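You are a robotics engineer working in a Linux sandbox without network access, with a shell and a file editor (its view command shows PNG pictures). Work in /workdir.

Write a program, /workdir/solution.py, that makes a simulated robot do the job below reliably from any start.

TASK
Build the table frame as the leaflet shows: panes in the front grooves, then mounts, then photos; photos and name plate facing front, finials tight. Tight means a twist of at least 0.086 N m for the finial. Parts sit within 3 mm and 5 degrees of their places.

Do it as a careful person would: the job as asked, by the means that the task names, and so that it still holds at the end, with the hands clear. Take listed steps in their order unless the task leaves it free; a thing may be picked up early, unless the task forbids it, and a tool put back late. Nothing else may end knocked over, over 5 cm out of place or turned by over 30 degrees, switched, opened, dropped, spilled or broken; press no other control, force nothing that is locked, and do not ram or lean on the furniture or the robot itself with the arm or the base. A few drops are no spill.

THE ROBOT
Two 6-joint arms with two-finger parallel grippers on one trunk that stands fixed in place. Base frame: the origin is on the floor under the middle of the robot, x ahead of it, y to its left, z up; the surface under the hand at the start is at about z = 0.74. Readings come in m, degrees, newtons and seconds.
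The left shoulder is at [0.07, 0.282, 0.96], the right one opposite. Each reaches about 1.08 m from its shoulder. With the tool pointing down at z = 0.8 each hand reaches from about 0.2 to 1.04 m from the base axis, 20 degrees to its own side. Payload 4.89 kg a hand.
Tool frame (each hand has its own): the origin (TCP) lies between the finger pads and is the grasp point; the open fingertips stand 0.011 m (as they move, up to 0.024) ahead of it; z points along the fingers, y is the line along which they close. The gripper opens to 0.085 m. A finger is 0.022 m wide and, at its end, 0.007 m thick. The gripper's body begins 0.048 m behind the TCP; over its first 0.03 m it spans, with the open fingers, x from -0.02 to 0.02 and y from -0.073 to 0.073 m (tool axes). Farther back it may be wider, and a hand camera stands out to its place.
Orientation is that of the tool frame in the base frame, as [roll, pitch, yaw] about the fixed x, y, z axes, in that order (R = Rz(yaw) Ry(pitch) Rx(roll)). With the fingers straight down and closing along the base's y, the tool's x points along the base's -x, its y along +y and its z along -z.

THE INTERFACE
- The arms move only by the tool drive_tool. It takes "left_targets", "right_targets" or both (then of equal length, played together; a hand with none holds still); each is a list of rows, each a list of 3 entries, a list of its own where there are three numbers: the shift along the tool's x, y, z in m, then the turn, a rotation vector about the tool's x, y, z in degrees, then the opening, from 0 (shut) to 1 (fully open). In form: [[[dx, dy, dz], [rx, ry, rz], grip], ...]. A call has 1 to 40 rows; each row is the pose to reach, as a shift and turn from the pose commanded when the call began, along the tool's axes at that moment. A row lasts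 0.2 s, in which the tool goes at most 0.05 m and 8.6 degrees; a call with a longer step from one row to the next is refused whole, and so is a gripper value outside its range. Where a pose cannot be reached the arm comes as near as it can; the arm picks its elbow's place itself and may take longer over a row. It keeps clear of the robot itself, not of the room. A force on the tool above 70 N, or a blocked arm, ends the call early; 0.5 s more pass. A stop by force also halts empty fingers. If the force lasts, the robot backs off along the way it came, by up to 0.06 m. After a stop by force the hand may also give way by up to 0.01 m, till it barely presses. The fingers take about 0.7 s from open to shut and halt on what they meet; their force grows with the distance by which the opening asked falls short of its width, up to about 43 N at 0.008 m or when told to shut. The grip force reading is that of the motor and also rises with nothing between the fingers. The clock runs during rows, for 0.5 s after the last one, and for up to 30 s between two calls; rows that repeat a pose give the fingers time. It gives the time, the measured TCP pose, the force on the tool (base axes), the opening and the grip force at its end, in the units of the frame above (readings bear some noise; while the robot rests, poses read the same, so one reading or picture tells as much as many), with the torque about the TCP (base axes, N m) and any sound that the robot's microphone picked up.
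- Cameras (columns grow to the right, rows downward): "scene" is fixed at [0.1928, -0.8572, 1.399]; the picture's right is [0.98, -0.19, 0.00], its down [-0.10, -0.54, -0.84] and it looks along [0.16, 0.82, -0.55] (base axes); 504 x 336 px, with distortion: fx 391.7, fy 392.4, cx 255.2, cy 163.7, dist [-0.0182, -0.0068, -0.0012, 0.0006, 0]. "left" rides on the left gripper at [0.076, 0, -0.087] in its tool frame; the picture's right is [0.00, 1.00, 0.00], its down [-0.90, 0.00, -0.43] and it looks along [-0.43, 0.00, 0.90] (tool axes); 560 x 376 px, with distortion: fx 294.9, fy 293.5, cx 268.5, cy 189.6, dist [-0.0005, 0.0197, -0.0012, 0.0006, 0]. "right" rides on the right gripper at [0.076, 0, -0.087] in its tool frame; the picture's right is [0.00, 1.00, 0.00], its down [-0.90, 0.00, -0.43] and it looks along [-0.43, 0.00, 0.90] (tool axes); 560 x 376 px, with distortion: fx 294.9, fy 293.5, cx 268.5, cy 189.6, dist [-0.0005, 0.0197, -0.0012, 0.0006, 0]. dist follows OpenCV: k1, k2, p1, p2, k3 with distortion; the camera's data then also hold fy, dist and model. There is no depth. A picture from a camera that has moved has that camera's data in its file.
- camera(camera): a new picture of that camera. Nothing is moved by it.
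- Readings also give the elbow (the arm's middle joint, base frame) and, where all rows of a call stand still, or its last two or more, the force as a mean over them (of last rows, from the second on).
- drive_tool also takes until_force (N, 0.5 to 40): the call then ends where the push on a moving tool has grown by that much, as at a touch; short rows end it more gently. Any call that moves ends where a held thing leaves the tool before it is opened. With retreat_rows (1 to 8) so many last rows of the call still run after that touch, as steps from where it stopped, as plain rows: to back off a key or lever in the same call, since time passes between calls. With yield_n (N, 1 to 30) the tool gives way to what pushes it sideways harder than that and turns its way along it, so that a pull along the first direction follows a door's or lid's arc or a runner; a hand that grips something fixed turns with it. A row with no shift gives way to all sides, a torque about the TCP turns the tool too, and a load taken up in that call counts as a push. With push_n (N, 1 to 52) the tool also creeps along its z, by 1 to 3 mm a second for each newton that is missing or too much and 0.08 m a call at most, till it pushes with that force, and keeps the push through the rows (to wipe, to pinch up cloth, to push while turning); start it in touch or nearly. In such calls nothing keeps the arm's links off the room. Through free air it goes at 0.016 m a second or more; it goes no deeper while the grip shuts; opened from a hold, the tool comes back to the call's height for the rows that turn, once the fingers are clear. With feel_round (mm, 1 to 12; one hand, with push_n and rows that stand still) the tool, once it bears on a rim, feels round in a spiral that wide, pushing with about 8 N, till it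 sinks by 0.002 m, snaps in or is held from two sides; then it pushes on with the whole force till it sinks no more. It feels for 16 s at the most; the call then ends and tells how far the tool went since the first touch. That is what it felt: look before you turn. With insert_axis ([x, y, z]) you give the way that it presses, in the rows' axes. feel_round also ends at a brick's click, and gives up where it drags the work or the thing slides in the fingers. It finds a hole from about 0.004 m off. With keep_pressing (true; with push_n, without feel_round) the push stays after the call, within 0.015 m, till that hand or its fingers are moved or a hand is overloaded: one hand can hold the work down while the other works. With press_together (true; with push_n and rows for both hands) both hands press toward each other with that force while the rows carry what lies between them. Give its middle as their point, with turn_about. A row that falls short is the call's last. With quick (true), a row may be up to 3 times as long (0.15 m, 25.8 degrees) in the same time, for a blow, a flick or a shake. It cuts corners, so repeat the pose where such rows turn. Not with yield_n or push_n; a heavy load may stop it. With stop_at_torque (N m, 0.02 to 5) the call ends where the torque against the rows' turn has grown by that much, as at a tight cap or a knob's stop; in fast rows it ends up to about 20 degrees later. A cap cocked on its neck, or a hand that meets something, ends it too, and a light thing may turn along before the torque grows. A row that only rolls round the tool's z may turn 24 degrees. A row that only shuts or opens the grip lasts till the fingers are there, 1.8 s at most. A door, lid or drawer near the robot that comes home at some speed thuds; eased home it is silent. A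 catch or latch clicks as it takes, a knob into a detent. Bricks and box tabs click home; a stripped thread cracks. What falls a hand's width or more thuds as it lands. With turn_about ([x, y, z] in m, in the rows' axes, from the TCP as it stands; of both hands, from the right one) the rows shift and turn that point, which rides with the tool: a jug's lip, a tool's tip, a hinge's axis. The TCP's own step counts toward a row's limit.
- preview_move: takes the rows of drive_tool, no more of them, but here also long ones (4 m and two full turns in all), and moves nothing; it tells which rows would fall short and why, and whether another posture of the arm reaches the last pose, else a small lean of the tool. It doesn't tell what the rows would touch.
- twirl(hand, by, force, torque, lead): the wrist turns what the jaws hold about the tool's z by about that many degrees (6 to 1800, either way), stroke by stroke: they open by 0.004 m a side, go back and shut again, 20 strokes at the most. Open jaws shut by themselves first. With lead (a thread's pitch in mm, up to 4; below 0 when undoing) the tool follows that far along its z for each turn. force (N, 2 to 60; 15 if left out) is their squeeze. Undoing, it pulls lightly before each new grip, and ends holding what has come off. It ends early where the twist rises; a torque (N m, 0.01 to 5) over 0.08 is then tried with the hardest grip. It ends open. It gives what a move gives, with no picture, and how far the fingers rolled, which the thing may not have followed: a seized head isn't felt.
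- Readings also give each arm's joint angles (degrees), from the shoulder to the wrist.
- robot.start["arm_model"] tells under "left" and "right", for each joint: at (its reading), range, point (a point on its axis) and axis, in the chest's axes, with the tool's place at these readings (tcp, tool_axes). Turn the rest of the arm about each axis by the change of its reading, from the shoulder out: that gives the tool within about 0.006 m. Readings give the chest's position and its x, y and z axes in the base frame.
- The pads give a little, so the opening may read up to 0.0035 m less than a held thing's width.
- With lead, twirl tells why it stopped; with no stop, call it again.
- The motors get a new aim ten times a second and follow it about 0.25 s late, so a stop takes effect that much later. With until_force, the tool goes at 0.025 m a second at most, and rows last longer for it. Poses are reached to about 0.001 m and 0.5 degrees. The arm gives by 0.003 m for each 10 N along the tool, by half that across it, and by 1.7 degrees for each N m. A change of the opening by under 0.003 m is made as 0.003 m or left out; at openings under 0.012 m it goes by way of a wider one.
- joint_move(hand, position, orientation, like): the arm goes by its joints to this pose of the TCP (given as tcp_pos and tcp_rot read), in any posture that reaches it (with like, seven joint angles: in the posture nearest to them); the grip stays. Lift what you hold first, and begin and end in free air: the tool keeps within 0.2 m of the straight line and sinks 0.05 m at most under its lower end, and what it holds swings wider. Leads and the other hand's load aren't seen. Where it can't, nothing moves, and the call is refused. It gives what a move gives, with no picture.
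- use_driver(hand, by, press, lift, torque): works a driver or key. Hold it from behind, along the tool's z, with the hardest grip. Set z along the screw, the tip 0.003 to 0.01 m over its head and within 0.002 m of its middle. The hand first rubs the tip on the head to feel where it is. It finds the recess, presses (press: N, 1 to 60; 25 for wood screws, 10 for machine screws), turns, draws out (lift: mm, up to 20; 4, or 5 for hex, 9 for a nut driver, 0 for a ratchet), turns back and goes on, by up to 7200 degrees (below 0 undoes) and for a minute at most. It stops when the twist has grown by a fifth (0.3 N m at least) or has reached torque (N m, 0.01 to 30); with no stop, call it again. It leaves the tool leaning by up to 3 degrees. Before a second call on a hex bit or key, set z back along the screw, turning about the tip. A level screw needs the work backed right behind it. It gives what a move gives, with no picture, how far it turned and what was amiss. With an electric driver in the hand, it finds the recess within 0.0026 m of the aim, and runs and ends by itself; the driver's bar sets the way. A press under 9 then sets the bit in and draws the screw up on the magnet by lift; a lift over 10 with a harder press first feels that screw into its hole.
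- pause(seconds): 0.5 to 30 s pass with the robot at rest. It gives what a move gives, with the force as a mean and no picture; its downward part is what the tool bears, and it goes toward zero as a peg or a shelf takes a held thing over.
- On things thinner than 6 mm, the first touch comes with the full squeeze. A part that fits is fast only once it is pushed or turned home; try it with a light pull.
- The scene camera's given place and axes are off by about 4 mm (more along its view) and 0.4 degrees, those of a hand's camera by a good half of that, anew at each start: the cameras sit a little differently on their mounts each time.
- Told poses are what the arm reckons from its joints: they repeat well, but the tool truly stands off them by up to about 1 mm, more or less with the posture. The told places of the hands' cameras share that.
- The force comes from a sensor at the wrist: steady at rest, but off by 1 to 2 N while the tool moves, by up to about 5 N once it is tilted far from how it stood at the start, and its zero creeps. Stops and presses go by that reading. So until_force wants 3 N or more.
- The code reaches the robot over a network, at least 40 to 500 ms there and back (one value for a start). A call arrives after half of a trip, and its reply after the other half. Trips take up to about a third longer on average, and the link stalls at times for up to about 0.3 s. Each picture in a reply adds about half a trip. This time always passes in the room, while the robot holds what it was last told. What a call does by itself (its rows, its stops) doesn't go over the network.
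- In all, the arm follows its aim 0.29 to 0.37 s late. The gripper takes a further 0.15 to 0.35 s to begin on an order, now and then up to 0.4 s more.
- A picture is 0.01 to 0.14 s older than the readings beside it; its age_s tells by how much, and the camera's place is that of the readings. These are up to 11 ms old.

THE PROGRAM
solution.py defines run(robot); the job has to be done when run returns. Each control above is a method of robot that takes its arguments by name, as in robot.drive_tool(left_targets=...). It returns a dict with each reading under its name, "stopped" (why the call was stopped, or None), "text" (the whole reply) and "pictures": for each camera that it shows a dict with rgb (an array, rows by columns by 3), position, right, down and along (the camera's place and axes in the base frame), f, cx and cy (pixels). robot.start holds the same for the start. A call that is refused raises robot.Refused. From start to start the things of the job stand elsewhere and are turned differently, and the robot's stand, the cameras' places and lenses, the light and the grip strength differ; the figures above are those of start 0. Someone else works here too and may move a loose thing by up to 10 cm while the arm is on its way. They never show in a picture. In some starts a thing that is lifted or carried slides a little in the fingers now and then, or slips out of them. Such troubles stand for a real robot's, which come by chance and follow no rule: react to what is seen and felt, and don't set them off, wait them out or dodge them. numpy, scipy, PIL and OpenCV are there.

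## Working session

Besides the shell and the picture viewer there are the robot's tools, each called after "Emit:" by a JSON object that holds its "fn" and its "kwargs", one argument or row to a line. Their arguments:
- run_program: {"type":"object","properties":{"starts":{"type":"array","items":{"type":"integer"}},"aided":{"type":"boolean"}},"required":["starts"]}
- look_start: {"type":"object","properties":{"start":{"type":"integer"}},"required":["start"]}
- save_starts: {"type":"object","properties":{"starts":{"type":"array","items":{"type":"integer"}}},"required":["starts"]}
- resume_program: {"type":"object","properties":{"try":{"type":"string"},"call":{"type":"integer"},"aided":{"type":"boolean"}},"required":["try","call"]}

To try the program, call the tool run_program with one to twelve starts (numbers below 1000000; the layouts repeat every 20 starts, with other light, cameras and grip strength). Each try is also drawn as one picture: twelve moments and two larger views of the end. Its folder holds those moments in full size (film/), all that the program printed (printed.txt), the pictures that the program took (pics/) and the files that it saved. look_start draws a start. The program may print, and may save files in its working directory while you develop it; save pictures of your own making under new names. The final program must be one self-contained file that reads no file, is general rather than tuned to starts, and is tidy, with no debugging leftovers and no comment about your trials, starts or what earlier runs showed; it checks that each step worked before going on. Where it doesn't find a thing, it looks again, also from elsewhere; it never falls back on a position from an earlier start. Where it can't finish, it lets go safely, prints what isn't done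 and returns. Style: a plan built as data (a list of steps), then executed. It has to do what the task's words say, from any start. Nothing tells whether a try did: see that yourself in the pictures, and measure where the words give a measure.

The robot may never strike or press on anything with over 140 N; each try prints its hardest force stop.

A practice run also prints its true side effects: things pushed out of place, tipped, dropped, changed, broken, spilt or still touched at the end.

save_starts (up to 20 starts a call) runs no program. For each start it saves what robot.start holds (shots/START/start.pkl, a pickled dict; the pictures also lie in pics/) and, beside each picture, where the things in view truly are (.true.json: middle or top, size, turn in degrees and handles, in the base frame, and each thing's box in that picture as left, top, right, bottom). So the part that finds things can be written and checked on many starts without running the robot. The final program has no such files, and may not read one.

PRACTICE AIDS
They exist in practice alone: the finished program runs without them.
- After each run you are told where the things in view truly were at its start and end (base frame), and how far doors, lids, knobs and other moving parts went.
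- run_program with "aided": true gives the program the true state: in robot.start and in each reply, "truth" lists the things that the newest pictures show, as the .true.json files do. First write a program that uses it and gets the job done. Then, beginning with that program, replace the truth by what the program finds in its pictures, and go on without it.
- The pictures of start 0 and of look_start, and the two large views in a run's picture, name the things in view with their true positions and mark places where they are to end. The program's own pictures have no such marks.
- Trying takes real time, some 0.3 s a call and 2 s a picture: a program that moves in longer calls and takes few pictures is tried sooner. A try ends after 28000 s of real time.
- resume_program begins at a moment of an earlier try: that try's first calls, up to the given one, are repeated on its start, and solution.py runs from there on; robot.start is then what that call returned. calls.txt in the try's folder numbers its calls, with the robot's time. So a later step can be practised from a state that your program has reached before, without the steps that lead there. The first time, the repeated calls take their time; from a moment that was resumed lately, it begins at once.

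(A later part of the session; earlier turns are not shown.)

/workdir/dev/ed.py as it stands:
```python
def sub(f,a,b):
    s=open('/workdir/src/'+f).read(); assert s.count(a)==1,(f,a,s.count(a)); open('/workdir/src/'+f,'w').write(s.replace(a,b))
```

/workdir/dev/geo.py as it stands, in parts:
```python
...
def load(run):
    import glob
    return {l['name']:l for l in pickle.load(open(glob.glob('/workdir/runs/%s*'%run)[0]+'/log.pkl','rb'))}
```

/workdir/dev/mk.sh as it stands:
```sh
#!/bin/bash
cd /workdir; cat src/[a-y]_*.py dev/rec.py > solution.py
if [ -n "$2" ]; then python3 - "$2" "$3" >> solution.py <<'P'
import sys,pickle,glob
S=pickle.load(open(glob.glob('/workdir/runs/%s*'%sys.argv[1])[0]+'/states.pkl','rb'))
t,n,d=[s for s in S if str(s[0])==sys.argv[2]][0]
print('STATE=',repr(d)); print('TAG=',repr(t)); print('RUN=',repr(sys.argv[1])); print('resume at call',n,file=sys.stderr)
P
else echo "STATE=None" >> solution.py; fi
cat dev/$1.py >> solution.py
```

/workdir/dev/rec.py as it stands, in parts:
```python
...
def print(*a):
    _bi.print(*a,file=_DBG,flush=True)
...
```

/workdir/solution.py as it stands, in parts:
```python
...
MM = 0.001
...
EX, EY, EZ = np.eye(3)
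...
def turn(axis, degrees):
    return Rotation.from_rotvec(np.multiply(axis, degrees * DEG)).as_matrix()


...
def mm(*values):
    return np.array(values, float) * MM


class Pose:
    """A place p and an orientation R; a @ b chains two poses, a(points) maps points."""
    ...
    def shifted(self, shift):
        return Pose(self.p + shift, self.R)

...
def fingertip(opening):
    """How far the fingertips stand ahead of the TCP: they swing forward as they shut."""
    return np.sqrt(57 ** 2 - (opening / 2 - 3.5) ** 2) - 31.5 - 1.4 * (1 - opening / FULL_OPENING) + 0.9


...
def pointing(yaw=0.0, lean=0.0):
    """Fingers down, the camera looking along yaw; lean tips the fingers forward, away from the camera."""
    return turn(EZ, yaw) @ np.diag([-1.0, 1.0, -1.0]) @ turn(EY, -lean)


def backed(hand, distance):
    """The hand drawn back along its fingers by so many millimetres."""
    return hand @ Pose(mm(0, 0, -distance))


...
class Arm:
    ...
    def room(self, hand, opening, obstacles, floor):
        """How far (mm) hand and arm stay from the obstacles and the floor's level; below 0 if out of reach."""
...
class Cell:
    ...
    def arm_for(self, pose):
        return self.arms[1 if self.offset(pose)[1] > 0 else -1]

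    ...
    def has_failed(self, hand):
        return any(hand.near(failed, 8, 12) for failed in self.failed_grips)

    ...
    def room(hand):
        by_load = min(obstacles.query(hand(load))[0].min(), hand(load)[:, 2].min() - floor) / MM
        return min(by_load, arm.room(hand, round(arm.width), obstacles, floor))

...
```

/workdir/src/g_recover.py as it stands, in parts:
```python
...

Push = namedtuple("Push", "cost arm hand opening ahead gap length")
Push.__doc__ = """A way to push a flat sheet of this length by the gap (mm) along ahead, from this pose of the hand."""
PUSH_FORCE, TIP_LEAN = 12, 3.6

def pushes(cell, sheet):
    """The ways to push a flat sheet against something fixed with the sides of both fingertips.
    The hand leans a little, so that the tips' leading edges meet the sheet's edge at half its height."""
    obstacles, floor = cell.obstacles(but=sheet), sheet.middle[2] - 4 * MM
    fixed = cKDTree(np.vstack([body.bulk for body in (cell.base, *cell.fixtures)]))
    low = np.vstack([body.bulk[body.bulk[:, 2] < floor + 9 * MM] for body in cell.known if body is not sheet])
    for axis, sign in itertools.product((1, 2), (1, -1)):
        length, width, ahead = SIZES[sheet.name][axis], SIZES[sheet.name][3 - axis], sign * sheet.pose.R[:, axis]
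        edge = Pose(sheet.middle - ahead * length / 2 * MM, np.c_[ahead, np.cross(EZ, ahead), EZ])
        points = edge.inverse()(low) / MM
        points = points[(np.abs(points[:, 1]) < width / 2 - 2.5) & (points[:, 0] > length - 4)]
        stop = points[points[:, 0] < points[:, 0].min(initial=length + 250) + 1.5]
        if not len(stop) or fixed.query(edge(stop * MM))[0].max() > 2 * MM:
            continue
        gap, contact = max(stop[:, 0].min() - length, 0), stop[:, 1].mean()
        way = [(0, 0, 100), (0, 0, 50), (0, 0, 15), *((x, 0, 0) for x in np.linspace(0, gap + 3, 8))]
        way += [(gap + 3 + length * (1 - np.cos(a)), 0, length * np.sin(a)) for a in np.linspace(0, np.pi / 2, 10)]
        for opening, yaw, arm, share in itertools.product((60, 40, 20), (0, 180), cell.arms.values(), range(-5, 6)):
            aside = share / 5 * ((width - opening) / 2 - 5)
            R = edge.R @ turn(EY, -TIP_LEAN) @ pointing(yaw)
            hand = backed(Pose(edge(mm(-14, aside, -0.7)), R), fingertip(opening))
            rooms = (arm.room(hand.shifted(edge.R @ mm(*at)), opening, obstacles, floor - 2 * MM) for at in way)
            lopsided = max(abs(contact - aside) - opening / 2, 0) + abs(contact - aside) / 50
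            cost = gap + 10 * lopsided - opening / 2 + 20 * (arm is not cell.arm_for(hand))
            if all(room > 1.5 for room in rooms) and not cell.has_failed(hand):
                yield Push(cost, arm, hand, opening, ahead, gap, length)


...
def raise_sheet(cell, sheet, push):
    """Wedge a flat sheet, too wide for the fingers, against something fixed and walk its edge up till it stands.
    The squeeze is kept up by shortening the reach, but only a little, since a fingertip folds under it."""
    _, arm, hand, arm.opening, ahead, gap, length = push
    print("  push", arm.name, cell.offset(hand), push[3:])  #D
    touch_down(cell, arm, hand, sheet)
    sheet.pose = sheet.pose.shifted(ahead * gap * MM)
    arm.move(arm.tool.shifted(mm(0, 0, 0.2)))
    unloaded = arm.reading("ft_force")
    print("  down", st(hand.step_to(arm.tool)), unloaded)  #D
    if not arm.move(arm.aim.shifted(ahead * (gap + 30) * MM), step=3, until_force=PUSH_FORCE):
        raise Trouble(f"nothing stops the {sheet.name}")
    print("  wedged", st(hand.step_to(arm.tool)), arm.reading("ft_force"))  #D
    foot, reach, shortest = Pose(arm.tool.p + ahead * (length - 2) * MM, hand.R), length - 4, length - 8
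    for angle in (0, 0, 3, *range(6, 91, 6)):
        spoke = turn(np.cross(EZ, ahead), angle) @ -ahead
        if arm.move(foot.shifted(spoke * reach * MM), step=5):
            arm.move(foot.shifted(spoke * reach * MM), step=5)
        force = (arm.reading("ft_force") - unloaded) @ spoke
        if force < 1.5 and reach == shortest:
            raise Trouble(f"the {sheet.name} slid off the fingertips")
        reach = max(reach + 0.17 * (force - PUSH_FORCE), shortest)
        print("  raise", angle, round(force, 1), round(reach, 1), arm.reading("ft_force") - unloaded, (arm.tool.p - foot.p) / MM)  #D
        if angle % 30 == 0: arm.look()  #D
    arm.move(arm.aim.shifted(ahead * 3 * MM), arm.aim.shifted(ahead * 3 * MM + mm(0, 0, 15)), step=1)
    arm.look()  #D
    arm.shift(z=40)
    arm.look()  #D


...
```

```bash
cd /workdir && cat runs/031_start165/dbg.txt | cut -c1-220 | grep -v "^  raise" | head -120; ls runs/031_start165
```

```text
  VIEWS 'mount' [2, 4, 6, 8, 10, 12, 15, 17, 19, 21, 23]
  locate mount 80 [1.39 1.38 1.38 1.38 0.79 0.76] [630.07  17.26 752.08   1.06 -89.24   0.72]
  levelled [0.74 0.84] [array([-1.,  4.]), array([-0.,  3.])]
  sought mount [168.55  67.18 -28.7 ] [  0.88 -90.     0.88] True
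  push left [89.13  5.94 -9.99] (60, array([-0.02,  1.  ,  0.  ]), 36.716766131834746, 88.9)
  down [-0.14  0.62  0.05 -0.11  0.2  -0.18] [-0.2 -1.3  0.2]
  wedged [-42.22   0.5    1.89  -0.02   0.5   -0.28] [-0.4 -4.  -0.6]
mount 3: the mount slid off the fingertips
  VIEWS 'mount' [47, 49, 51, 53, 55, 57, 60, 62, 64, 66, 68]
  locate mount 80 [1.38 1.38 1.38 1.21 0.83 0.81] [630.62  54.53 752.51   1.13 -89.67   0.82]
  levelled [0.73 0.82] [array([-0.,  4.]), array([-0.,  3.])]
  sought mount [169.01 104.39 -28.7 ] [  0.95 -89.99   0.95] True
  push left [89.69 43.03 -9.98] (60, array([-0.02,  1.  ,  0.  ]), 0, 88.9)
  down [-0.04  0.08  0.05  0.01  0.1   0.21] [-0.7 -1.1 -0.5]
  wedged [-5.56  0.67  0.19  0.09  0.3  -0.19] [ 0.  -3.  -0.9]
mount 3: the mount slid off the fingertips
  VIEWS 'mount' [91, 93, 95, 97, 99, 101, 105, 107, 109, 111, 113]
  locate mount 80 [1.37 1.37 1.36 0.83 0.83 0.81] [503.62  52.5  753.32  -1.4   90.5    1.69]
  levelled [0.72 0.82] [array([-0.,  4.]), array([-0.,  3.])]
  sought mount [168.74 106.73 -28.7 ] [  1.54 -89.99   1.53] True
  push left [90.22 44.34 -9.98] (60, array([-0.03,  1.  ,  0.  ]), 0, 88.9)
  down [ 0.43  2.8   0.07 -0.08 -0.2  -0.34] [-0.4 -0.3 -0.1]
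  wedged [ 5.07  2.46 -0.14 -0.27 -0.6  -0.55] [-0.2 -2.6 -0.8]
mount 3: the mount slid off the fingertips
  VIEWS 'mount' [135, 137, 139, 141, 143, 145, 149, 151, 153, 155, 157]
  locate mount 80 [1.38 1.38 1.37 1.23 0.79 0.77] [630.57  57.7  752.38   1.93 -89.72   1.51]
  levelled [0.73 0.83] [array([-0.,  3.]), array([-0.,  3.])]
  sought mount [168.91 107.58 -28.7 ] [  1.71 -89.99   1.7 ] True
  push left [102.02  45.33  -9.98] (60, array([-0.04,  1.  ,  0.  ]), 0, 88.9)
  down [ 0.45  2.43 -0.19 -0.38  0.1   0.27] [-0.5  0.   0.2]
  wedged [-4.56  1.94 -0.47 -0.1   0.5  -0.03] [-0.2 -3.3 -0.8]
mount 3: the mount slid off the fingertips
  VIEWS 'mount' [179, 181, 183, 185, 187, 189, 192, 194, 196, 198, 200]
  locate mount 80 [1.39 1.39 1.39 0.8  0.8  0.79] [630.29  59.45 752.36   2.49 -89.7    2.1 ]
  levelled [0.73 0.82] [array([-0.,  3.]), array([-0.,  3.])]
  sought mount [168.58 109.32 -28.7 ] [  2.28 -89.98   2.28] True
  push left [102.49  46.22  -9.98] (60, array([-0.05,  1.  ,  0.  ]), 0, 88.9)
  down [-0.59 -1.12  0.01  0.1  -0.1   0.01] [-0.2  0.1  0. ]
  wedged [ 4.68 -0.45 -1.37  0.22 -0.6  -0.29] [ 0.4 -3.6 -1.2]
mount 3: the mount slid off the fingertips
  VIEWS 'mount' [222, 224, 226, 228, 230, 232, 235, 237, 239, 241, 243]
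  locate mount 80 [1.39 1.38 1.38 0.8  0.79 0.79] [630.39  58.47 752.33   2.37 -89.65   2.05]
  levelled [0.73 0.83] [array([-0.,  3.]), array([-0.,  3.])]
  sought mount [168.69 108.34 -28.7 ] [  2.19 -89.98   2.19] True
  push left [113.87  45.93  -9.98] (60, array([-0.05,  1.  ,  0.  ]), 0, 88.9)
  down [-0.37  0.34 -0.13  0.09  0.   -0.11] [-0.4 -0.3 -0.3]
  wedged [-5.96 -0.43 -0.18  0.38  0.4  -0.31] [ 1.2 -3.6 -0.8]
mount 3: the mount slid off the fingertips
  VIEWS 'mount' [263, 265, 267, 269, 271, 273, 276, 278, 280, 282, 284]
  locate mount 80 [1.4  1.39 1.39 0.84 0.83 0.79] [630.63  60.09 752.42   3.07 -89.59   2.48]
  levelled [0.73 0.83] [array([-0.,  4.]), array([-0.,  3.])]
  sought mount [168.97 109.97 -28.7 ] [  2.75 -89.97   2.75] True
  push left [80.21 44.41 -4.49] (20, array([-0.06,  1.  ,  0.  ]), 0, 88.9)
  down [ 0.27 -0.38  0.12  0.21  0.1   0.1 ] [ 0.1 -0.2 -0.4]
  wedged [-5.49 -0.73 -0.82  0.6   0.7  -0.  ] [ 0.4 -2.6 -1.2]
mount 3: the mount could not be gripped as it lay, and has been shifted
Stopping: the mount could not be fitted in 7 attempts
Traceback (most recent call last):
  File "solution.py", line 2270, in run
    step=next(s for s in PLAN if (s.kind,s.place) not in cell.built); globals()["ATTEMPTS"]=7; perform(cell,step); print("STEP DONE")
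                                                                                               ~~~~~~~^^^^^^^^^^^
  File "solution.py", line 2173, in perform
    raise Missing(f"the {step.kind} could not be fitted in {ATTEMPTS} attempts")
<run_path>.Missing: the mount could not be fitted in 7 attempts

UNDONE ['mount 3', 'pane 1', 'pane 2', 'pane 3', 'rail 1', 'finial 2', 'finial 1', 'finial 3', 'finial 4', 'name plate 1']
calls.txt
dbg.txt
film
film.png
fits.pkl
log.pkl
pics
printed.txt
solution.py
states.pkl
```

View /workdir/runs/031_start165/film.png

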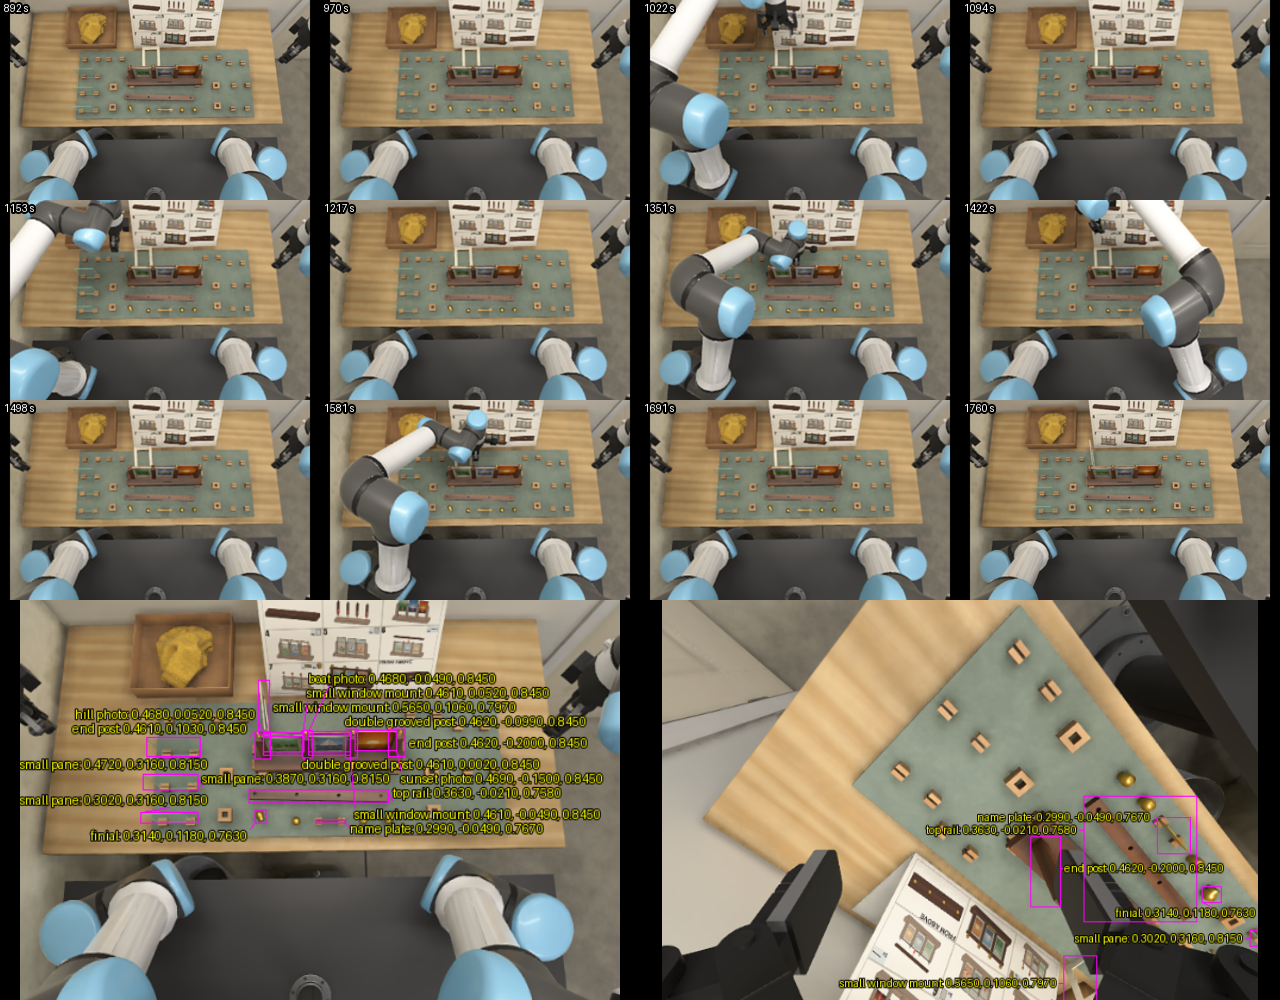

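```bash
cd /workdir && cat runs/031_start165/dbg.txt | cut -c1-220 | grep -E "^  raise|^  push|wedged|^mount" | head -120; sed -n 20,50p runs/031_start165/calls.txt | cut -c1-250; grep -E "^  raise|^  push|wedged" runs/028_start166/dbg.txt | cut -c1-200
```

```text
  push left [89.13  5.94 -9.99] (60, array([-0.02,  1.  ,  0.  ]), 36.716766131834746, 88.9)
  wedged [-42.22   0.5    1.89  -0.02   0.5   -0.28] [-0.4 -4.  -0.6]
  raise 0 8.5 84.3 [ 0.4 -8.5 -1. ] [  1.8  -86.98   0.1 ]
  raise 0 8.2 83.7 [ 0.6 -8.2 -0.7] [  1.8  -86.98   0.1 ]
  raise 3 8.6 83.1 [ 0.5 -8.7 -1.2] [  2.1  -86.18   4.3 ]
  raise 6 10.6 82.9 [  1.5 -10.7  -0.3] [  1.4  -85.98   9.6 ]
  raise 12 10.5 82.6 [  0.2 -10.6   0.5] [  1.8  -84.48  18.2 ]
  raise 18 10.6 82.4 [  0.4 -10.6   1.5] [  1.6  -81.88  27.5 ]
  raise 24 9.9 82.0 [ 0.5 -9.5  3. ] [  1.7  -78.78  35.1 ]
  raise 30 -0.4 80.9 [ 0.  -0.1 -1. ] [  1.1  -70.68  40.3 ]
mount 3: the mount slid off the fingertips
  push left [89.69 43.03 -9.98] (60, array([-0.02,  1.  ,  0.  ]), 0, 88.9)
  wedged [-5.56  0.67  0.19  0.09  0.3  -0.19] [ 0.  -3.  -0.9]
  raise 0 5.8 83.8 [ 0.8 -5.8 -0.8] [  2.33 -87.08   0.5 ]
  raise 0 8.3 83.2 [ 0.5 -8.3 -0.4] [  2.63 -86.78   0.3 ]
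  raise 3 10.4 83.0 [  2.6 -10.4  -0.4] [  2.13 -86.48   5.2 ]
  raise 6 10.4 82.7 [  1.1 -10.4  -0.1] [  2.73 -85.98   9.2 ]
  raise 12 10.5 82.4 [  1.7 -10.4   1.2] [  2.73 -84.48  18.9 ]
  raise 18 11.0 82.2 [  0.7 -10.7   2.6] [  2.13 -82.08  27.5 ]
  raise 24 0.2 80.9 [ 0.9 -0.4 -0.4] [  2.13 -74.98  33.2 ]
mount 3: the mount slid off the fingertips
  push left [90.22 44.34 -9.98] (60, array([-0.03,  1.  ,  0.  ]), 0, 88.9)
  wedged [ 5.07  2.46 -0.14 -0.27 -0.6  -0.55] [-0.2 -2.6 -0.8]
  raise 0 6.4 84.0 [ 1.5 -6.4 -1. ] [  3.56 -87.05   0.3 ]
  raise 0 9.3 83.5 [ 1.1 -9.3 -1.2] [  3.16 -86.95  -0.  ]
  raise 3 11.0 83.3 [  1.5 -11.   -1.1] [  3.56 -86.15   4.6 ]
  raise 6 11.7 83.3 [  1.8 -11.8  -0.7] [  3.36 -85.85   8.8 ]
  raise 12 9.4 82.8 [ 1.4 -9.4  0.9] [  3.66 -84.45  18.3 ]
  raise 18 10.8 82.6 [  1.2 -10.6   2.1] [  3.46 -82.05  27.2 ]
  raise 24 -0.0 80.9 [-0.2 -0.3 -0.7] [  2.56 -74.85  32.9 ]
mount 3: the mount slid off the fingertips
  push left [102.02  45.33  -9.98] (60, array([-0.04,  1.  ,  0.  ]), 0, 88.9)
  wedged [-4.56  1.94 -0.47 -0.1   0.5  -0.03] [-0.2 -3.3 -0.8]
  raise 0 9.8 84.5 [ 2.3 -9.7 -1.5] [  3.09 -86.84   0.5 ]
  raise 0 9.5 84.1 [ 2.  -9.4 -1.5] [  2.99 -86.74   0.5 ]
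  raise 3 9.4 83.6 [ 1.8 -9.4 -1.3] [  2.79 -86.34   4.5 ]
  raise 6 11.1 83.5 [  3.  -11.1  -0.7] [  3.29 -85.74   9.1 ]
  raise 12 8.8 82.9 [ 2.2 -8.9  0.1] [  2.79 -84.24  18.3 ]
  raise 18 8.2 82.3 [ 1.9 -8.2  1. ] [  2.49 -81.04  26.3 ]
  raise 24 0.4 80.9 [ 0.2 -0.9 -1.1] [  2.39 -74.94  33.3 ]
mount 3: the mount slid off the fingertips
  push left [102.49  46.22  -9.98] (60, array([-0.05,  1.  ,  0.  ]), 0, 88.9)
  wedged [ 4.68 -0.45 -1.37  0.22 -0.6  -0.29] [ 0.4 -3.6 -1.2]
  raise 0 10.2 84.6 [  2.8 -10.1  -0.8] [  4.1  -86.99  -0.1 ]
  raise 0 9.7 84.2 [ 2.7 -9.6 -0.6] [  4.1  -86.99  -0.  ]
  raise 3 9.3 83.7 [ 2.5 -9.2 -0.7] [  4.2  -86.29   4.2 ]
  raise 6 10.8 83.5 [  2.3 -10.8  -0.8] [  4.1  -85.59   8.5 ]
  raise 12 8.8 83.0 [ 2.1 -8.9  0.2] [  4.5  -84.19  17.2 ]
  raise 18 7.6 82.2 [ 1.8 -7.5  1.1] [  4.3  -80.49  25.3 ]
  raise 24 -0.2 80.9 [ 0.4 -0.3 -1.2] [  3.   -74.49  31.6 ]
mount 3: the mount slid off the fingertips
  push left [113.87  45.93  -9.98] (60, array([-0.05,  1.  ,  0.  ]), 0, 88.9)
  wedged [-5.96 -0.43 -0.18  0.38  0.4  -0.31] [ 1.2 -3.6 -0.8]
  raise 0 7.5 84.1 [ 2.5 -7.4  0. ] [  4.73 -86.2   -0.2 ]
  raise 0 9.0 83.6 [ 3.  -8.9 -0.6] [  4.23 -85.7   -0.  ]
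  raise 3 6.9 82.8 [ 2.7 -6.8 -0.5] [  4.23 -85.     4.4 ]
  raise 6 7.1 81.9 [ 2.6 -7.1 -0.5] [  4.23 -83.4    9.3 ]
  raise 12 5.4 80.9 [ 2.6 -5.3  0.3] [  3.93 -80.9   17.3 ]
mount 3: the mount slid off the fingertips
  push left [80.21 44.41 -4.49] (20, array([-0.06,  1.  ,  0.  ]), 0, 88.9)
  wedged [-5.49 -0.73 -0.82  0.6   0.7  -0.  ] [ 0.4 -2.6 -1.2]
  raise 0 9.2 84.4 [ 3.  -9.  -0.6] [  5.51 -86.94   0.2 ]
  raise 0 9.2 83.9 [ 2.9 -9.  -0.2] [  5.51 -86.94   0.2 ]
  raise 3 10.0 83.6 [ 2.8 -9.9 -0.5] [  5.81 -86.34   4.3 ]
  raise 6 11.4 83.5 [  3.6 -11.3   0. ] [  5.91 -85.94   8.5 ]
  raise 12 10.2 83.2 [  2.6 -10.    1.2] [  6.21 -84.34  18.1 ]
  raise 18 11.1 83.0 [  2.8 -10.8   2.2] [  5.91 -82.14  26.5 ]
  raise 24 9.8 82.7 [ 2.9 -9.2  3. ] [  6.01 -78.54  35.5 ]
  raise 30 9.3 82.2 [ 1.8 -8.5  3.8] [  4.51 -74.84  42.7 ]
  raise 36 9.4 81.8 [ 1.7 -8.2  4.6] [  4.41 -69.04  50.7 ]
  raise 42 10.0 81.4 [ 1.2 -7.9  6.1] [  4.21 -63.84  57.2 ]
  raise 48 10.8 81.2 [ 1.3 -7.7  7.6] [  4.01 -57.24  63.5 ]
  raise 54 10.2 80.9 [ 0.6 -6.6  7.8] [  3.61 -50.44  68.8 ]
  raise 60 9.1 80.9 [ 0.3 -5.3  7.4] [  3.11 -43.24  73.5 ]
  raise 66 10.0 80.9 [-0.9 -5.2  8.7] [  2.81 -35.14  77.9 ]
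  raise 72 9.2 80.9 [-0.6 -3.5  8.6] [  2.21 -27.44  80.9 ]
  raise 78 10.7 80.9 [-0.3 -3.2 10.3] [  1.11 -18.24  83.3 ]
  raise 84 10.8 80.9 [-0.6 -2.6 10.6] [  1.41 -10.24  85.  ]
  raise 90 12.0 80.9 [-1.6 -1.4 12. ] [ 0.41 -1.24 85.6 ]
mount 3: the mount could not be gripped as it lay, and has been shifted
20 37.3 s drive_tool
21 41.5 s drive_tool
22 42.0 s camera
23 46.0 s drive_tool
24 46.4 s camera
25 49.7 s drive_tool
26 50.0 s camera
27 52.9 s drive_tool
28 53.3 s camera
29 55.5 s drive_tool
30 55.9 s camera
31 58.1 s drive_tool
32 58.5 s camera
33 60.8 s drive_tool
34 61.2 s camera
35 63.6 s drive_tool
36 64.0 s camera
37 87.4 s drive_tool
38 91.3 s drive_tool
39 91.7 s camera
40 94.9 s drive_tool
41 95.3 s camera
42 98.0 s drive_tool
43 98.4 s camera
44 103.3 s drive_tool
45 106.6 s drive_tool
46 107.0 s camera
47 110.3 s drive_tool
48 110.6 s camera
49 113.2 s drive_tool
50 113.6 s camera
  push right [ 97.65 -44.55  -9.99] (60, array([0.01, 1.  , 0.  ]), 140.493101024985, 88.9)
  wedged [-91.87  -0.72   5.79  -0.24   0.5   -0.62] [ 0.3 -1.7  0.8]
  raise 0 9.1 84.4 [ 1.  -9.1 -0.1] [ -0.95 -87.4    0.2 ]
  raise 0 8.8 83.9 [ 1.2 -8.8 -0.4] [ -0.95 -87.3    0.2 ]
  raise 3 9.1 83.4 [ 1.5 -9.2 -0.5] [  0.25 -86.7    4.2 ]
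  raise 6 9.3 82.9 [ 2.5 -9.4  0. ] [ -0.05 -85.9    8.9 ]
  raise 12 6.9 82.0 [ 2.  -6.9  0.6] [ -1.25 -83.8   17.6 ]
  raise 18 5.8 81.0 [ 2.3 -6.   0.4] [ -0.35 -80.2   26.1 ]
  raise 24 4.3 80.9 [ 1.2 -4.3  0.9] [ -0.05 -75.    34.6 ]
  raise 30 4.4 80.9 [ 1.7 -3.9  2.1] [ -0.75 -71.3   42.1 ]
  raise 36 3.4 80.9 [ 1.6 -3.5  0.9] [ -0.55 -66.6   48.8 ]
  raise 42 3.1 80.9 [ 1.2 -2.8  1.6] [ -0.95 -61.    55.  ]
  raise 48 3.4 80.9 [ 0.6 -2.6  2.3] [ -0.65 -55.4   61.7 ]
  raise 54 3.6 80.9 [-0.2 -2.8  2.4] [ -0.25 -48.9   67.  ]
  raise 60 5.0 80.9 [-0.5 -3.2  3.9] [ -0.75 -42.    72.  ]
  raise 66 5.6 80.9 [-0.6 -2.8  4.9] [ -0.35 -33.6   76.9 ]
  raise 72 4.7 80.9 [-0.3 -3.   4. ] [ -0.65 -25.4   80.5 ]
  raise 78 5.6 80.9 [-1.1 -2.2  5.3] [ -0.25 -17.4   83.3 ]
  raise 84 8.4 80.9 [-1.1 -2.   8.2] [-0.45 -8.2  85.4 ]
  raise 90 8.3 80.9 [-1.3 -1.   8.3] [-0.35 -0.1  86.2 ]
```

```bash
cd /workdir && cat dev/m.py; ls runs/031_start165/pics | head -40; sed -n 405,430p runs/031_start165/calls.txt
```

```text
import sys,glob,os,pickle,cv2,numpy as np
run=sys.argv[1]; out=sys.argv[2]; calls=sys.argv[3:]
f='/workdir/runs/'+run
log=pickle.load(open(f+'/log.pkl','rb'))
files=[x for x in sorted(glob.glob(f+'/pics/*.png'),key=lambda x:int(os.path.basename(x).split('_')[0])) if not os.path.basename(x).startswith('000')]
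cams=[i for i,l in enumerate(log) if l[0]=='camera']; F=dict(zip(cams,files[len(files)-len(cams):]))
ims=[]
for c in calls:
    crop=None
    if ':' in c: c,*crop=c.split(':'); crop=list(map(int,crop))
    c=min(F,key=lambda k:abs(k-int(c))); im=cv2.imread(F[c])
    if crop: x,y,r=crop; im=im[max(y-r*2//3,0):y+r*2//3,max(x-r,0):x+r]
    im=cv2.resize(im,(560,376),interpolation=cv2.INTER_CUBIC); cv2.putText(im,str(c),(5,20),0,0.7,(0,255,255),2); ims.append(im)
n=3 if len(ims)>4 else 2
while len(ims)%n: ims.append(ims[0]*0)
cv2.imwrite(out,np.vstack([np.hstack(ims[i:i+n]) for i in range(0,len(ims),n)]))
435_left.json
435_left.png
437_left.json
437_left.png
439_left.json
439_left.png
441_left.json
441_left.png
443_left.json
443_left.png
445_left.json
445_left.png
448_right.json
448_right.png
450_right.json
450_right.png
452_right.json
452_right.png
454_right.json
454_right.png
456_right.json
456_right.png
465_left.json
465_left.png
467_left.json
467_left.png
474_left.json
474_left.png
482_left.json
482_left.png
484_left.json
484_left.png
486_left.json
486_left.png
488_left.json
488_left.png
490_left.json
490_left.png
492_left.json
492_left.png
405 970.1 s drive_tool
406 976.6 s drive_tool
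407 979.7 s drive_tool
408 983.8 s drive_tool
409 985.2 s drive_tool
410 989.7 s drive_tool
411 991.2 s drive_tool
412 991.5 s camera
413 993.1 s drive_tool
414 993.5 s camera
415 995.2 s drive_tool
416 996.6 s drive_tool
417 998.3 s drive_tool
418 999.9 s drive_tool
419 1001.6 s drive_tool
420 1003.2 s drive_tool
421 1003.6 s camera
422 1005.5 s drive_tool
423 1007.7 s drive_tool
424 1014.0 s drive_tool
425 1016.2 s drive_tool
426 1018.1 s drive_tool
427 1022.2 s drive_tool
428 1022.5 s camera
429 1025.0 s drive_tool
430 1025.3 s camera
```

```bash
cd /workdir && python3 - <<'P'
import cv2,numpy as np,pickle
log=pickle.load(open('runs/031_start165/log.pkl','rb'))
cams=[i for i,l in enumerate(log) if l[0]=='camera']
print(cams)
ims=[cv2.imread('runs/031_start165/pics/%d_left.png'%c) for c in (465,467,474)]
ims=[cv2.resize(i,None,fx=1.2,fy=1.2,interpolation=cv2.INTER_CUBIC) for i in ims]
ims.append(ims[0]*0)
cv2.imwrite('v/a.png',np.vstack([np.hstack(ims[:2]),np.hstack(ims[2:])]))
P
```

```text
[2, 4, 6, 8, 10, 12, 15, 17, 19, 21, 23, 31, 33, 40, 47, 49, 51, 53, 55, 57, 60, 62, 64, 66, 68, 76, 78, 91, 93, 95, 97, 99, 101, 105, 107, 109, 111, 113, 121, 123, 135, 137, 139, 141, 143, 145, 149, 151, 153, 155, 157, 165, 167, 179, 181, 183, 185, 187, 189, 192, 194, 196, 198, 200, 208, 210, 222, 224, 226, 228, 230, 232, 235, 237, 239, 241, 243, 251, 253, 263, 265, 267, 269, 271, 273, 276, 278, 280, 282, 284, 292, 294, 301, 307, 313, 315, 317]
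```

View /workdir/v/a.png

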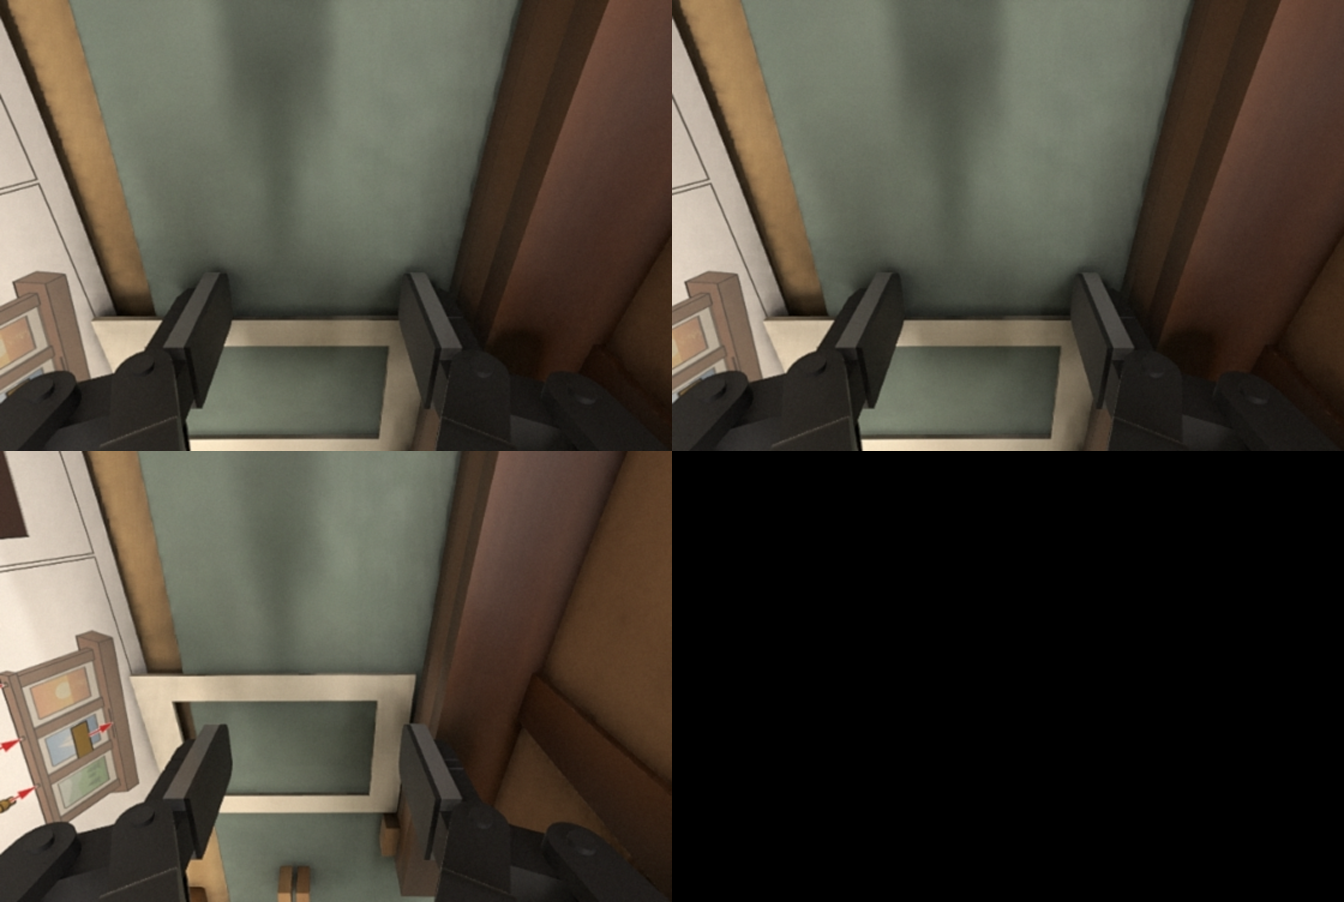

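```bash
cd /workdir && python3 - <<'P'
import sys
sys.path.insert(0,'dev')
from ed import sub
sub('g_recover.py','''Push = namedtuple("Push", "cost arm hand opening ahead gap length")''','''Push = namedtuple("Push", "cost arm hand ahead gap length")''')
sub('g_recover.py','''PUSH_FORCE, TIP_LEAN = 12, 3.6''','''PUSH_FORCE, PUSH_OPENING, TIP_LEAN = 12, 20, 3.6''')
sub('g_recover.py','''        for opening, yaw, arm, share in itertools.product((60, 40, 20), (0, 180), cell.arms.values(), range(-5, 6)):
            aside = share / 5 * ((width - opening) / 2 - 5)
            R = edge.R @ turn(EY, -TIP_LEAN) @ pointing(yaw)
            hand = backed(Pose(edge(mm(-14, aside, -0.7)), R), fingertip(opening))
            rooms = (arm.room(hand.shifted(edge.R @ mm(*at)), opening, obstacles, floor - 2 * MM) for at in way)
            lopsided = max(abs(contact - aside) - opening / 2, 0) + abs(contact - aside) / 50
            cost = gap + 10 * lopsided - opening / 2 + 20 * (arm is not cell.arm_for(hand))
            if all(room > 1.5 for room in rooms) and not cell.has_failed(hand):
                yield Push(cost, arm, hand, opening, ahead, gap, length)
''','''        asides = np.linspace(-1, 1, 11) * ((width - PUSH_OPENING) / 2 - 5)
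        for yaw, arm, aside in itertools.product((0, 180), cell.arms.values(), asides):
            R = edge.R @ turn(EY, -TIP_LEAN) @ pointing(yaw)
            hand = backed(Pose(edge(mm(-14, aside, -0.7)), R), fingertip(PUSH_OPENING))
            rooms = (arm.room(hand.shifted(edge.R @ mm(*at)), PUSH_OPENING, obstacles, floor - 2 * MM) for at in way)
            lopsided = max(abs(contact - aside) - PUSH_OPENING / 2, 0) + abs(contact - aside) / 50
            cost = gap + 10 * lopsided + 20 * (arm is not cell.arm_for(hand))
            if all(room > 1.5 for room in rooms) and not cell.has_failed(hand):
                yield Push(cost, arm, hand, ahead, gap, length)
''')
sub('g_recover.py','''    _, arm, hand, arm.opening, ahead, gap, length = push
''','''    _, arm, hand, ahead, gap, length = push
    arm.opening = PUSH_OPENING
''')
sub('g_recover.py','''    The squeeze is kept up by shortening the reach, but only a little, since a fingertip folds under it."""''','''    The squeeze is kept up by shortening the reach, but only a little, since the fingertips give under it."""''')
P
bash dev/mk.sh e13 029_start165 seek36; sed -i "s/^RUN= '029_start165'/RUN= '025_start165'/" solution.py; grep -n "^RUN=\|^TAG=" solution.py; grep -n "^RUN=\|^TAG=" runs/028_start166/solution.py; head -5 runs/028_start166/dbg.txt | cut -c1-200; wc -l runs/028_start166/calls.txt; ls runs/028_start166/pics | head -3; cat dev/rec.py
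```

```text
2262:TAG= 'seek36'
2263:RUN= '025_start165'
2275:TAG= 'seek418'
2276:RUN= '025_start166'
  VIEWS 'pane' [2, 4, 6, 8, 10, 13, 15, 17, 19, 21, 23]
  guess 0.49 [-0.31 -0.27 10.6  -0.19  0.22  0.07]
  locate pane 80 [1.13 1.04 0.69 0.67 0.64 0.61] [ 634.25  -35.83  754.28  124.5    -4.2  -127.11]
  levelled [0.76 0.87] [array([-1.,  9.]), array([-0.,  3.])]
  sought pane [ 45.97  15.49 -28.7 ] [ 0.34 90.   -0.33] True
536 runs/028_start166/calls.txt
470_left.json
470_left.png
472_left.json


import pickle as _pk, time as _tm, base64 as _b64
class Rec:
    def __init__(s, r):
        global REC
        REC=s; s.r=r; s.start=r.start; s.Refused=r.Refused; s.log=[('start',{},s.strip(r.start))]; s.t0=_tm.time(); s.n=0; s.fits=[]; s.states=[]
    def strip(s,o):
        o=dict(o); o['pictures']={c:{k:v for k,v in p.items() if k!='rgb'} for c,p in o.get('pictures',{}).items()}; return o
    def __getattr__(s,name):
        f=getattr(s.r,name)
        def g(**kw):
            o=f(**kw); s.n+=1
            s.log.append((name,kw,s.strip(o)))
            if name not in('camera','preview_move') and (VERBOSE or (o.get('stopped') and 'as much as was asked' not in o['text']) or 'sound' in o['text'] or 'heard' in o['text']):
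                h=kw.get('hand') or ('left' if 'left_targets' in kw else 'right')
                extra=[l for l in o['text'].split('\n') if not l.startswith(('left','right','chest','clock','truth','done'))]
                print('     #%d %s %s t=%.0f'%(s.n,name[:5],h[0],o['clock']),np.round(np.array(o[h+'_tcp_pos'])*1000,1),o[h+'_tcp_rot'],'F',o[h+'_ft_force'],'w',o[h+'_gripper_width'],' | '.join(l for l in extra if not l.startswith(('hardest press','stops so far','strokes'))).replace('; the commanded pose is now the measured one','')[:300])
            return o
        return g
    def save(s):
        _pk.dump(s.log,open('log.pkl','wb')); _pk.dump(s.fits,open('fits.pkl','wb')); _pk.dump(s.states,open('states.pkl','wb'))
VERBOSE=False
import builtins as _bi
_DBG=open('dbg.txt','w')
def print(*a):
    _bi.print(*a,file=_DBG,flush=True)
np.set_printoptions(precision=2, suppress=True, linewidth=200)
np.set_printoptions(legacy='1.25') if np.__version__[0]=='2' else 0
def st(s): return np.concatenate([s[:3]*1000,s[3:]/DEG])
def pp(P): return np.concatenate([P.p*1000,rotvec(P.R)/DEG])
_look=Arm.look
def _look2(self):
    p=_look(self); p.call=REC.n; return p
Arm.look=_look2
_fit=fit
def fit(pictures,bodies,free,*a,**k):
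    r=_fit(pictures,bodies,free,*a,**k)
    REC.fits.append((REC.n,[(p.call,p.pose.p,p.pose.R) for p in pictures if p.told.p[2]<5],[(b.name,b.pose.p,b.pose.R,r[b]) for b in bodies if b.name!='pads']))
    return r
def _P(P): return (P.p.tolist(),P.R.tolist())
def _B(b): return (b.name,_P(b.pose),_P(b.home),b.astray)
def _U(t):
    b=Part(t[0],Pose(*t[1])); b.home=Pose(*t[2]); b.astray=t[3]; return b
def snapshot(cell,tag):
    REC.states.append((tag,REC.n,dict(base=_P(cell.base.pose),loose=[_B(b) for b in cell.loose],fallen=[_B(b) for b in cell.fallen],built={tuple(k):_B(b) for k,b in cell.built.items()},
        fixtures=[(b.shape.blocks.tolist(),_P(b.pose)) for b in cell.fixtures],
        arms={s:(_P(a.mount.pose),_P(a.aim),a.opening,a.load and (_B(a.load),_P(a.held),a.least_width)) for s,a in cell.arms.items()})))
    REC.save()
def old_first(cell,run):
    import glob,os
    f='/workdir/runs/'+run; log=_pk.load(open(f+'/log.pkl','rb')); n=_pk.load(open(f+'/states.pkl','rb'))[0][1]
    files=[x for x in sorted(glob.glob(f+'/pics/*.png'),key=lambda x:int(os.path.basename(x).split('_')[0])) if not os.path.basename(x).startswith('000')]
    out=[]
    for i,x in zip([i for i,l in enumerate(log) if l[0]=='camera'],files):
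        if i>n: break
        h=log[i][1]['camera']; data=dict(log[i][2]['pictures'][h]); data['rgb']=cv2.imread(x)[:,:,::-1]
        keep=cell.readings,cell.robot; cell.readings=log[i-1][2]
        class R: camera=staticmethod(lambda camera:{'pictures':{h:data}})
        cell.robot=R; out.append(cell.arms[1 if h=='left' else -1].look()); cell.readings,cell.robot=keep
    return out[1:]
def restore(cell,d):
    cell.base=Body('base',base_shape(),Pose(*d['base'])); cell.loose=[_U(t) for t in d['loose']]; cell.fallen=[_U(t) for t in d['fallen']]; cell.built={k:_U(t) for k,t in d['built'].items()}
    cell.fixtures=[]
    for blocks,P in d['fixtures']:
        sh=Shape(); sh.blocks=np.array(blocks); cell.fixtures.append(Body('fixture',sh,Pose(*P)))
    for s,(m,aim,o,load) in d['arms'].items():
        a=cell.arms[s]; a.mount.pose=Pose(*m); a.aim=Pose(*aim); a.opening=o
        if load: a.load=_U(load[0]); a.held=Pose(*load[1]); a.least_width=load[2]
    if cell.fixtures: cell.fixtures[0].shape=jig_shape()
    if globals().get('RUN'): cell.first_pictures=old_first(cell,RUN)
_seek=Cell.seek
def _seek2(self,part,seat=None):
    snapshot(self,'seek%d'%REC.n); return _seek(self,part,seat)
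Cell.seek=_seek2resume at call 36
```

Emit:
{"fn": "resume_program", "kwargs": {
  "try": "029_start165",
  "call": 381
}}

```text
start 165: the program ran to its end; ended at 1638 s after 266 calls; force stops 0; side effects: none; picture: runs/032_start165/film.png
truly, at the start (base frame, m): end post middle [0.317, 0.2, 0.835], turned -90.0 degrees; double grooved post middle [0.417, 0.2, 0.835], turned -90.0 degrees; double grooved post middle [0.417, -0.3, 0.835], turned -90.0 degrees; end post middle [0.317, -0.3, 0.835], turned -90.0 degrees; small pane middle [0.302, 0.315, 0.815], turned -90.0 degrees; small window mount middle [0.562, 0.315, 0.815], turned -90.0 degrees; hill photo middle [0.417, -0.422, 0.815], turned -90.0 degrees; small pane middle [0.387, 0.315, 0.815], turned -90.0 degrees; small window mount middle [0.562, 0.195, 0.815], turned -90.0 degrees; boat photo middle [0.532, -0.408, 0.815], turned -90.0 degrees; small pane middle [0.472, 0.315, 0.815], turned -90.0 degrees; small window mount middle [0.562, -0.29, 0.815], turned -90.0 degrees; sunset photo middle [0.302, -0.408, 0.815], turned -90.0 degrees; top rail middle [0.363, -0.022, 0.758], turned -92.0 degrees; name plate middle [0.299, -0.05, 0.767], turned -90.0 degrees; finial middle [0.314, 0.117, 0.762], turned 114.0 degrees
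truly, at the end (base frame, m): end post middle [0.462, 0.101, 0.845], turned -90.0 degrees; double grooved post middle [0.462, 0.0, 0.845], turned -90.0 degrees; double grooved post middle [0.461, -0.101, 0.845], turned -90.0 degrees; end post middle [0.461, -0.202, 0.845], turned 90.0 degrees; small pane middle [0.302, 0.314, 0.815], turned -90.0 degrees; small window mount middle [0.572, -0.166, 0.753], turned -102.0 degrees; hill photo middle [0.468, 0.051, 0.845], turned -90.0 degrees; small pane middle [0.387, 0.314, 0.815], turned -90.0 degrees; small window mount middle [0.462, 0.051, 0.845], turned -90.0 degrees; boat photo middle [0.468, -0.051, 0.845], turned -90.0 degrees; small pane middle [0.472, 0.314, 0.815], turned -90.0 degrees; small window mount middle [0.461, -0.051, 0.845], turned -90.0 degrees; sunset photo middle [0.468, -0.152, 0.845], turned -90.0 degrees; top rail middle [0.363, -0.023, 0.758], turned -92.0 degrees; name plate middle [0.299, -0.051, 0.767], turned -90.0 degrees; finial middle [0.314, 0.117, 0.763], turned 114.0 degrees
```

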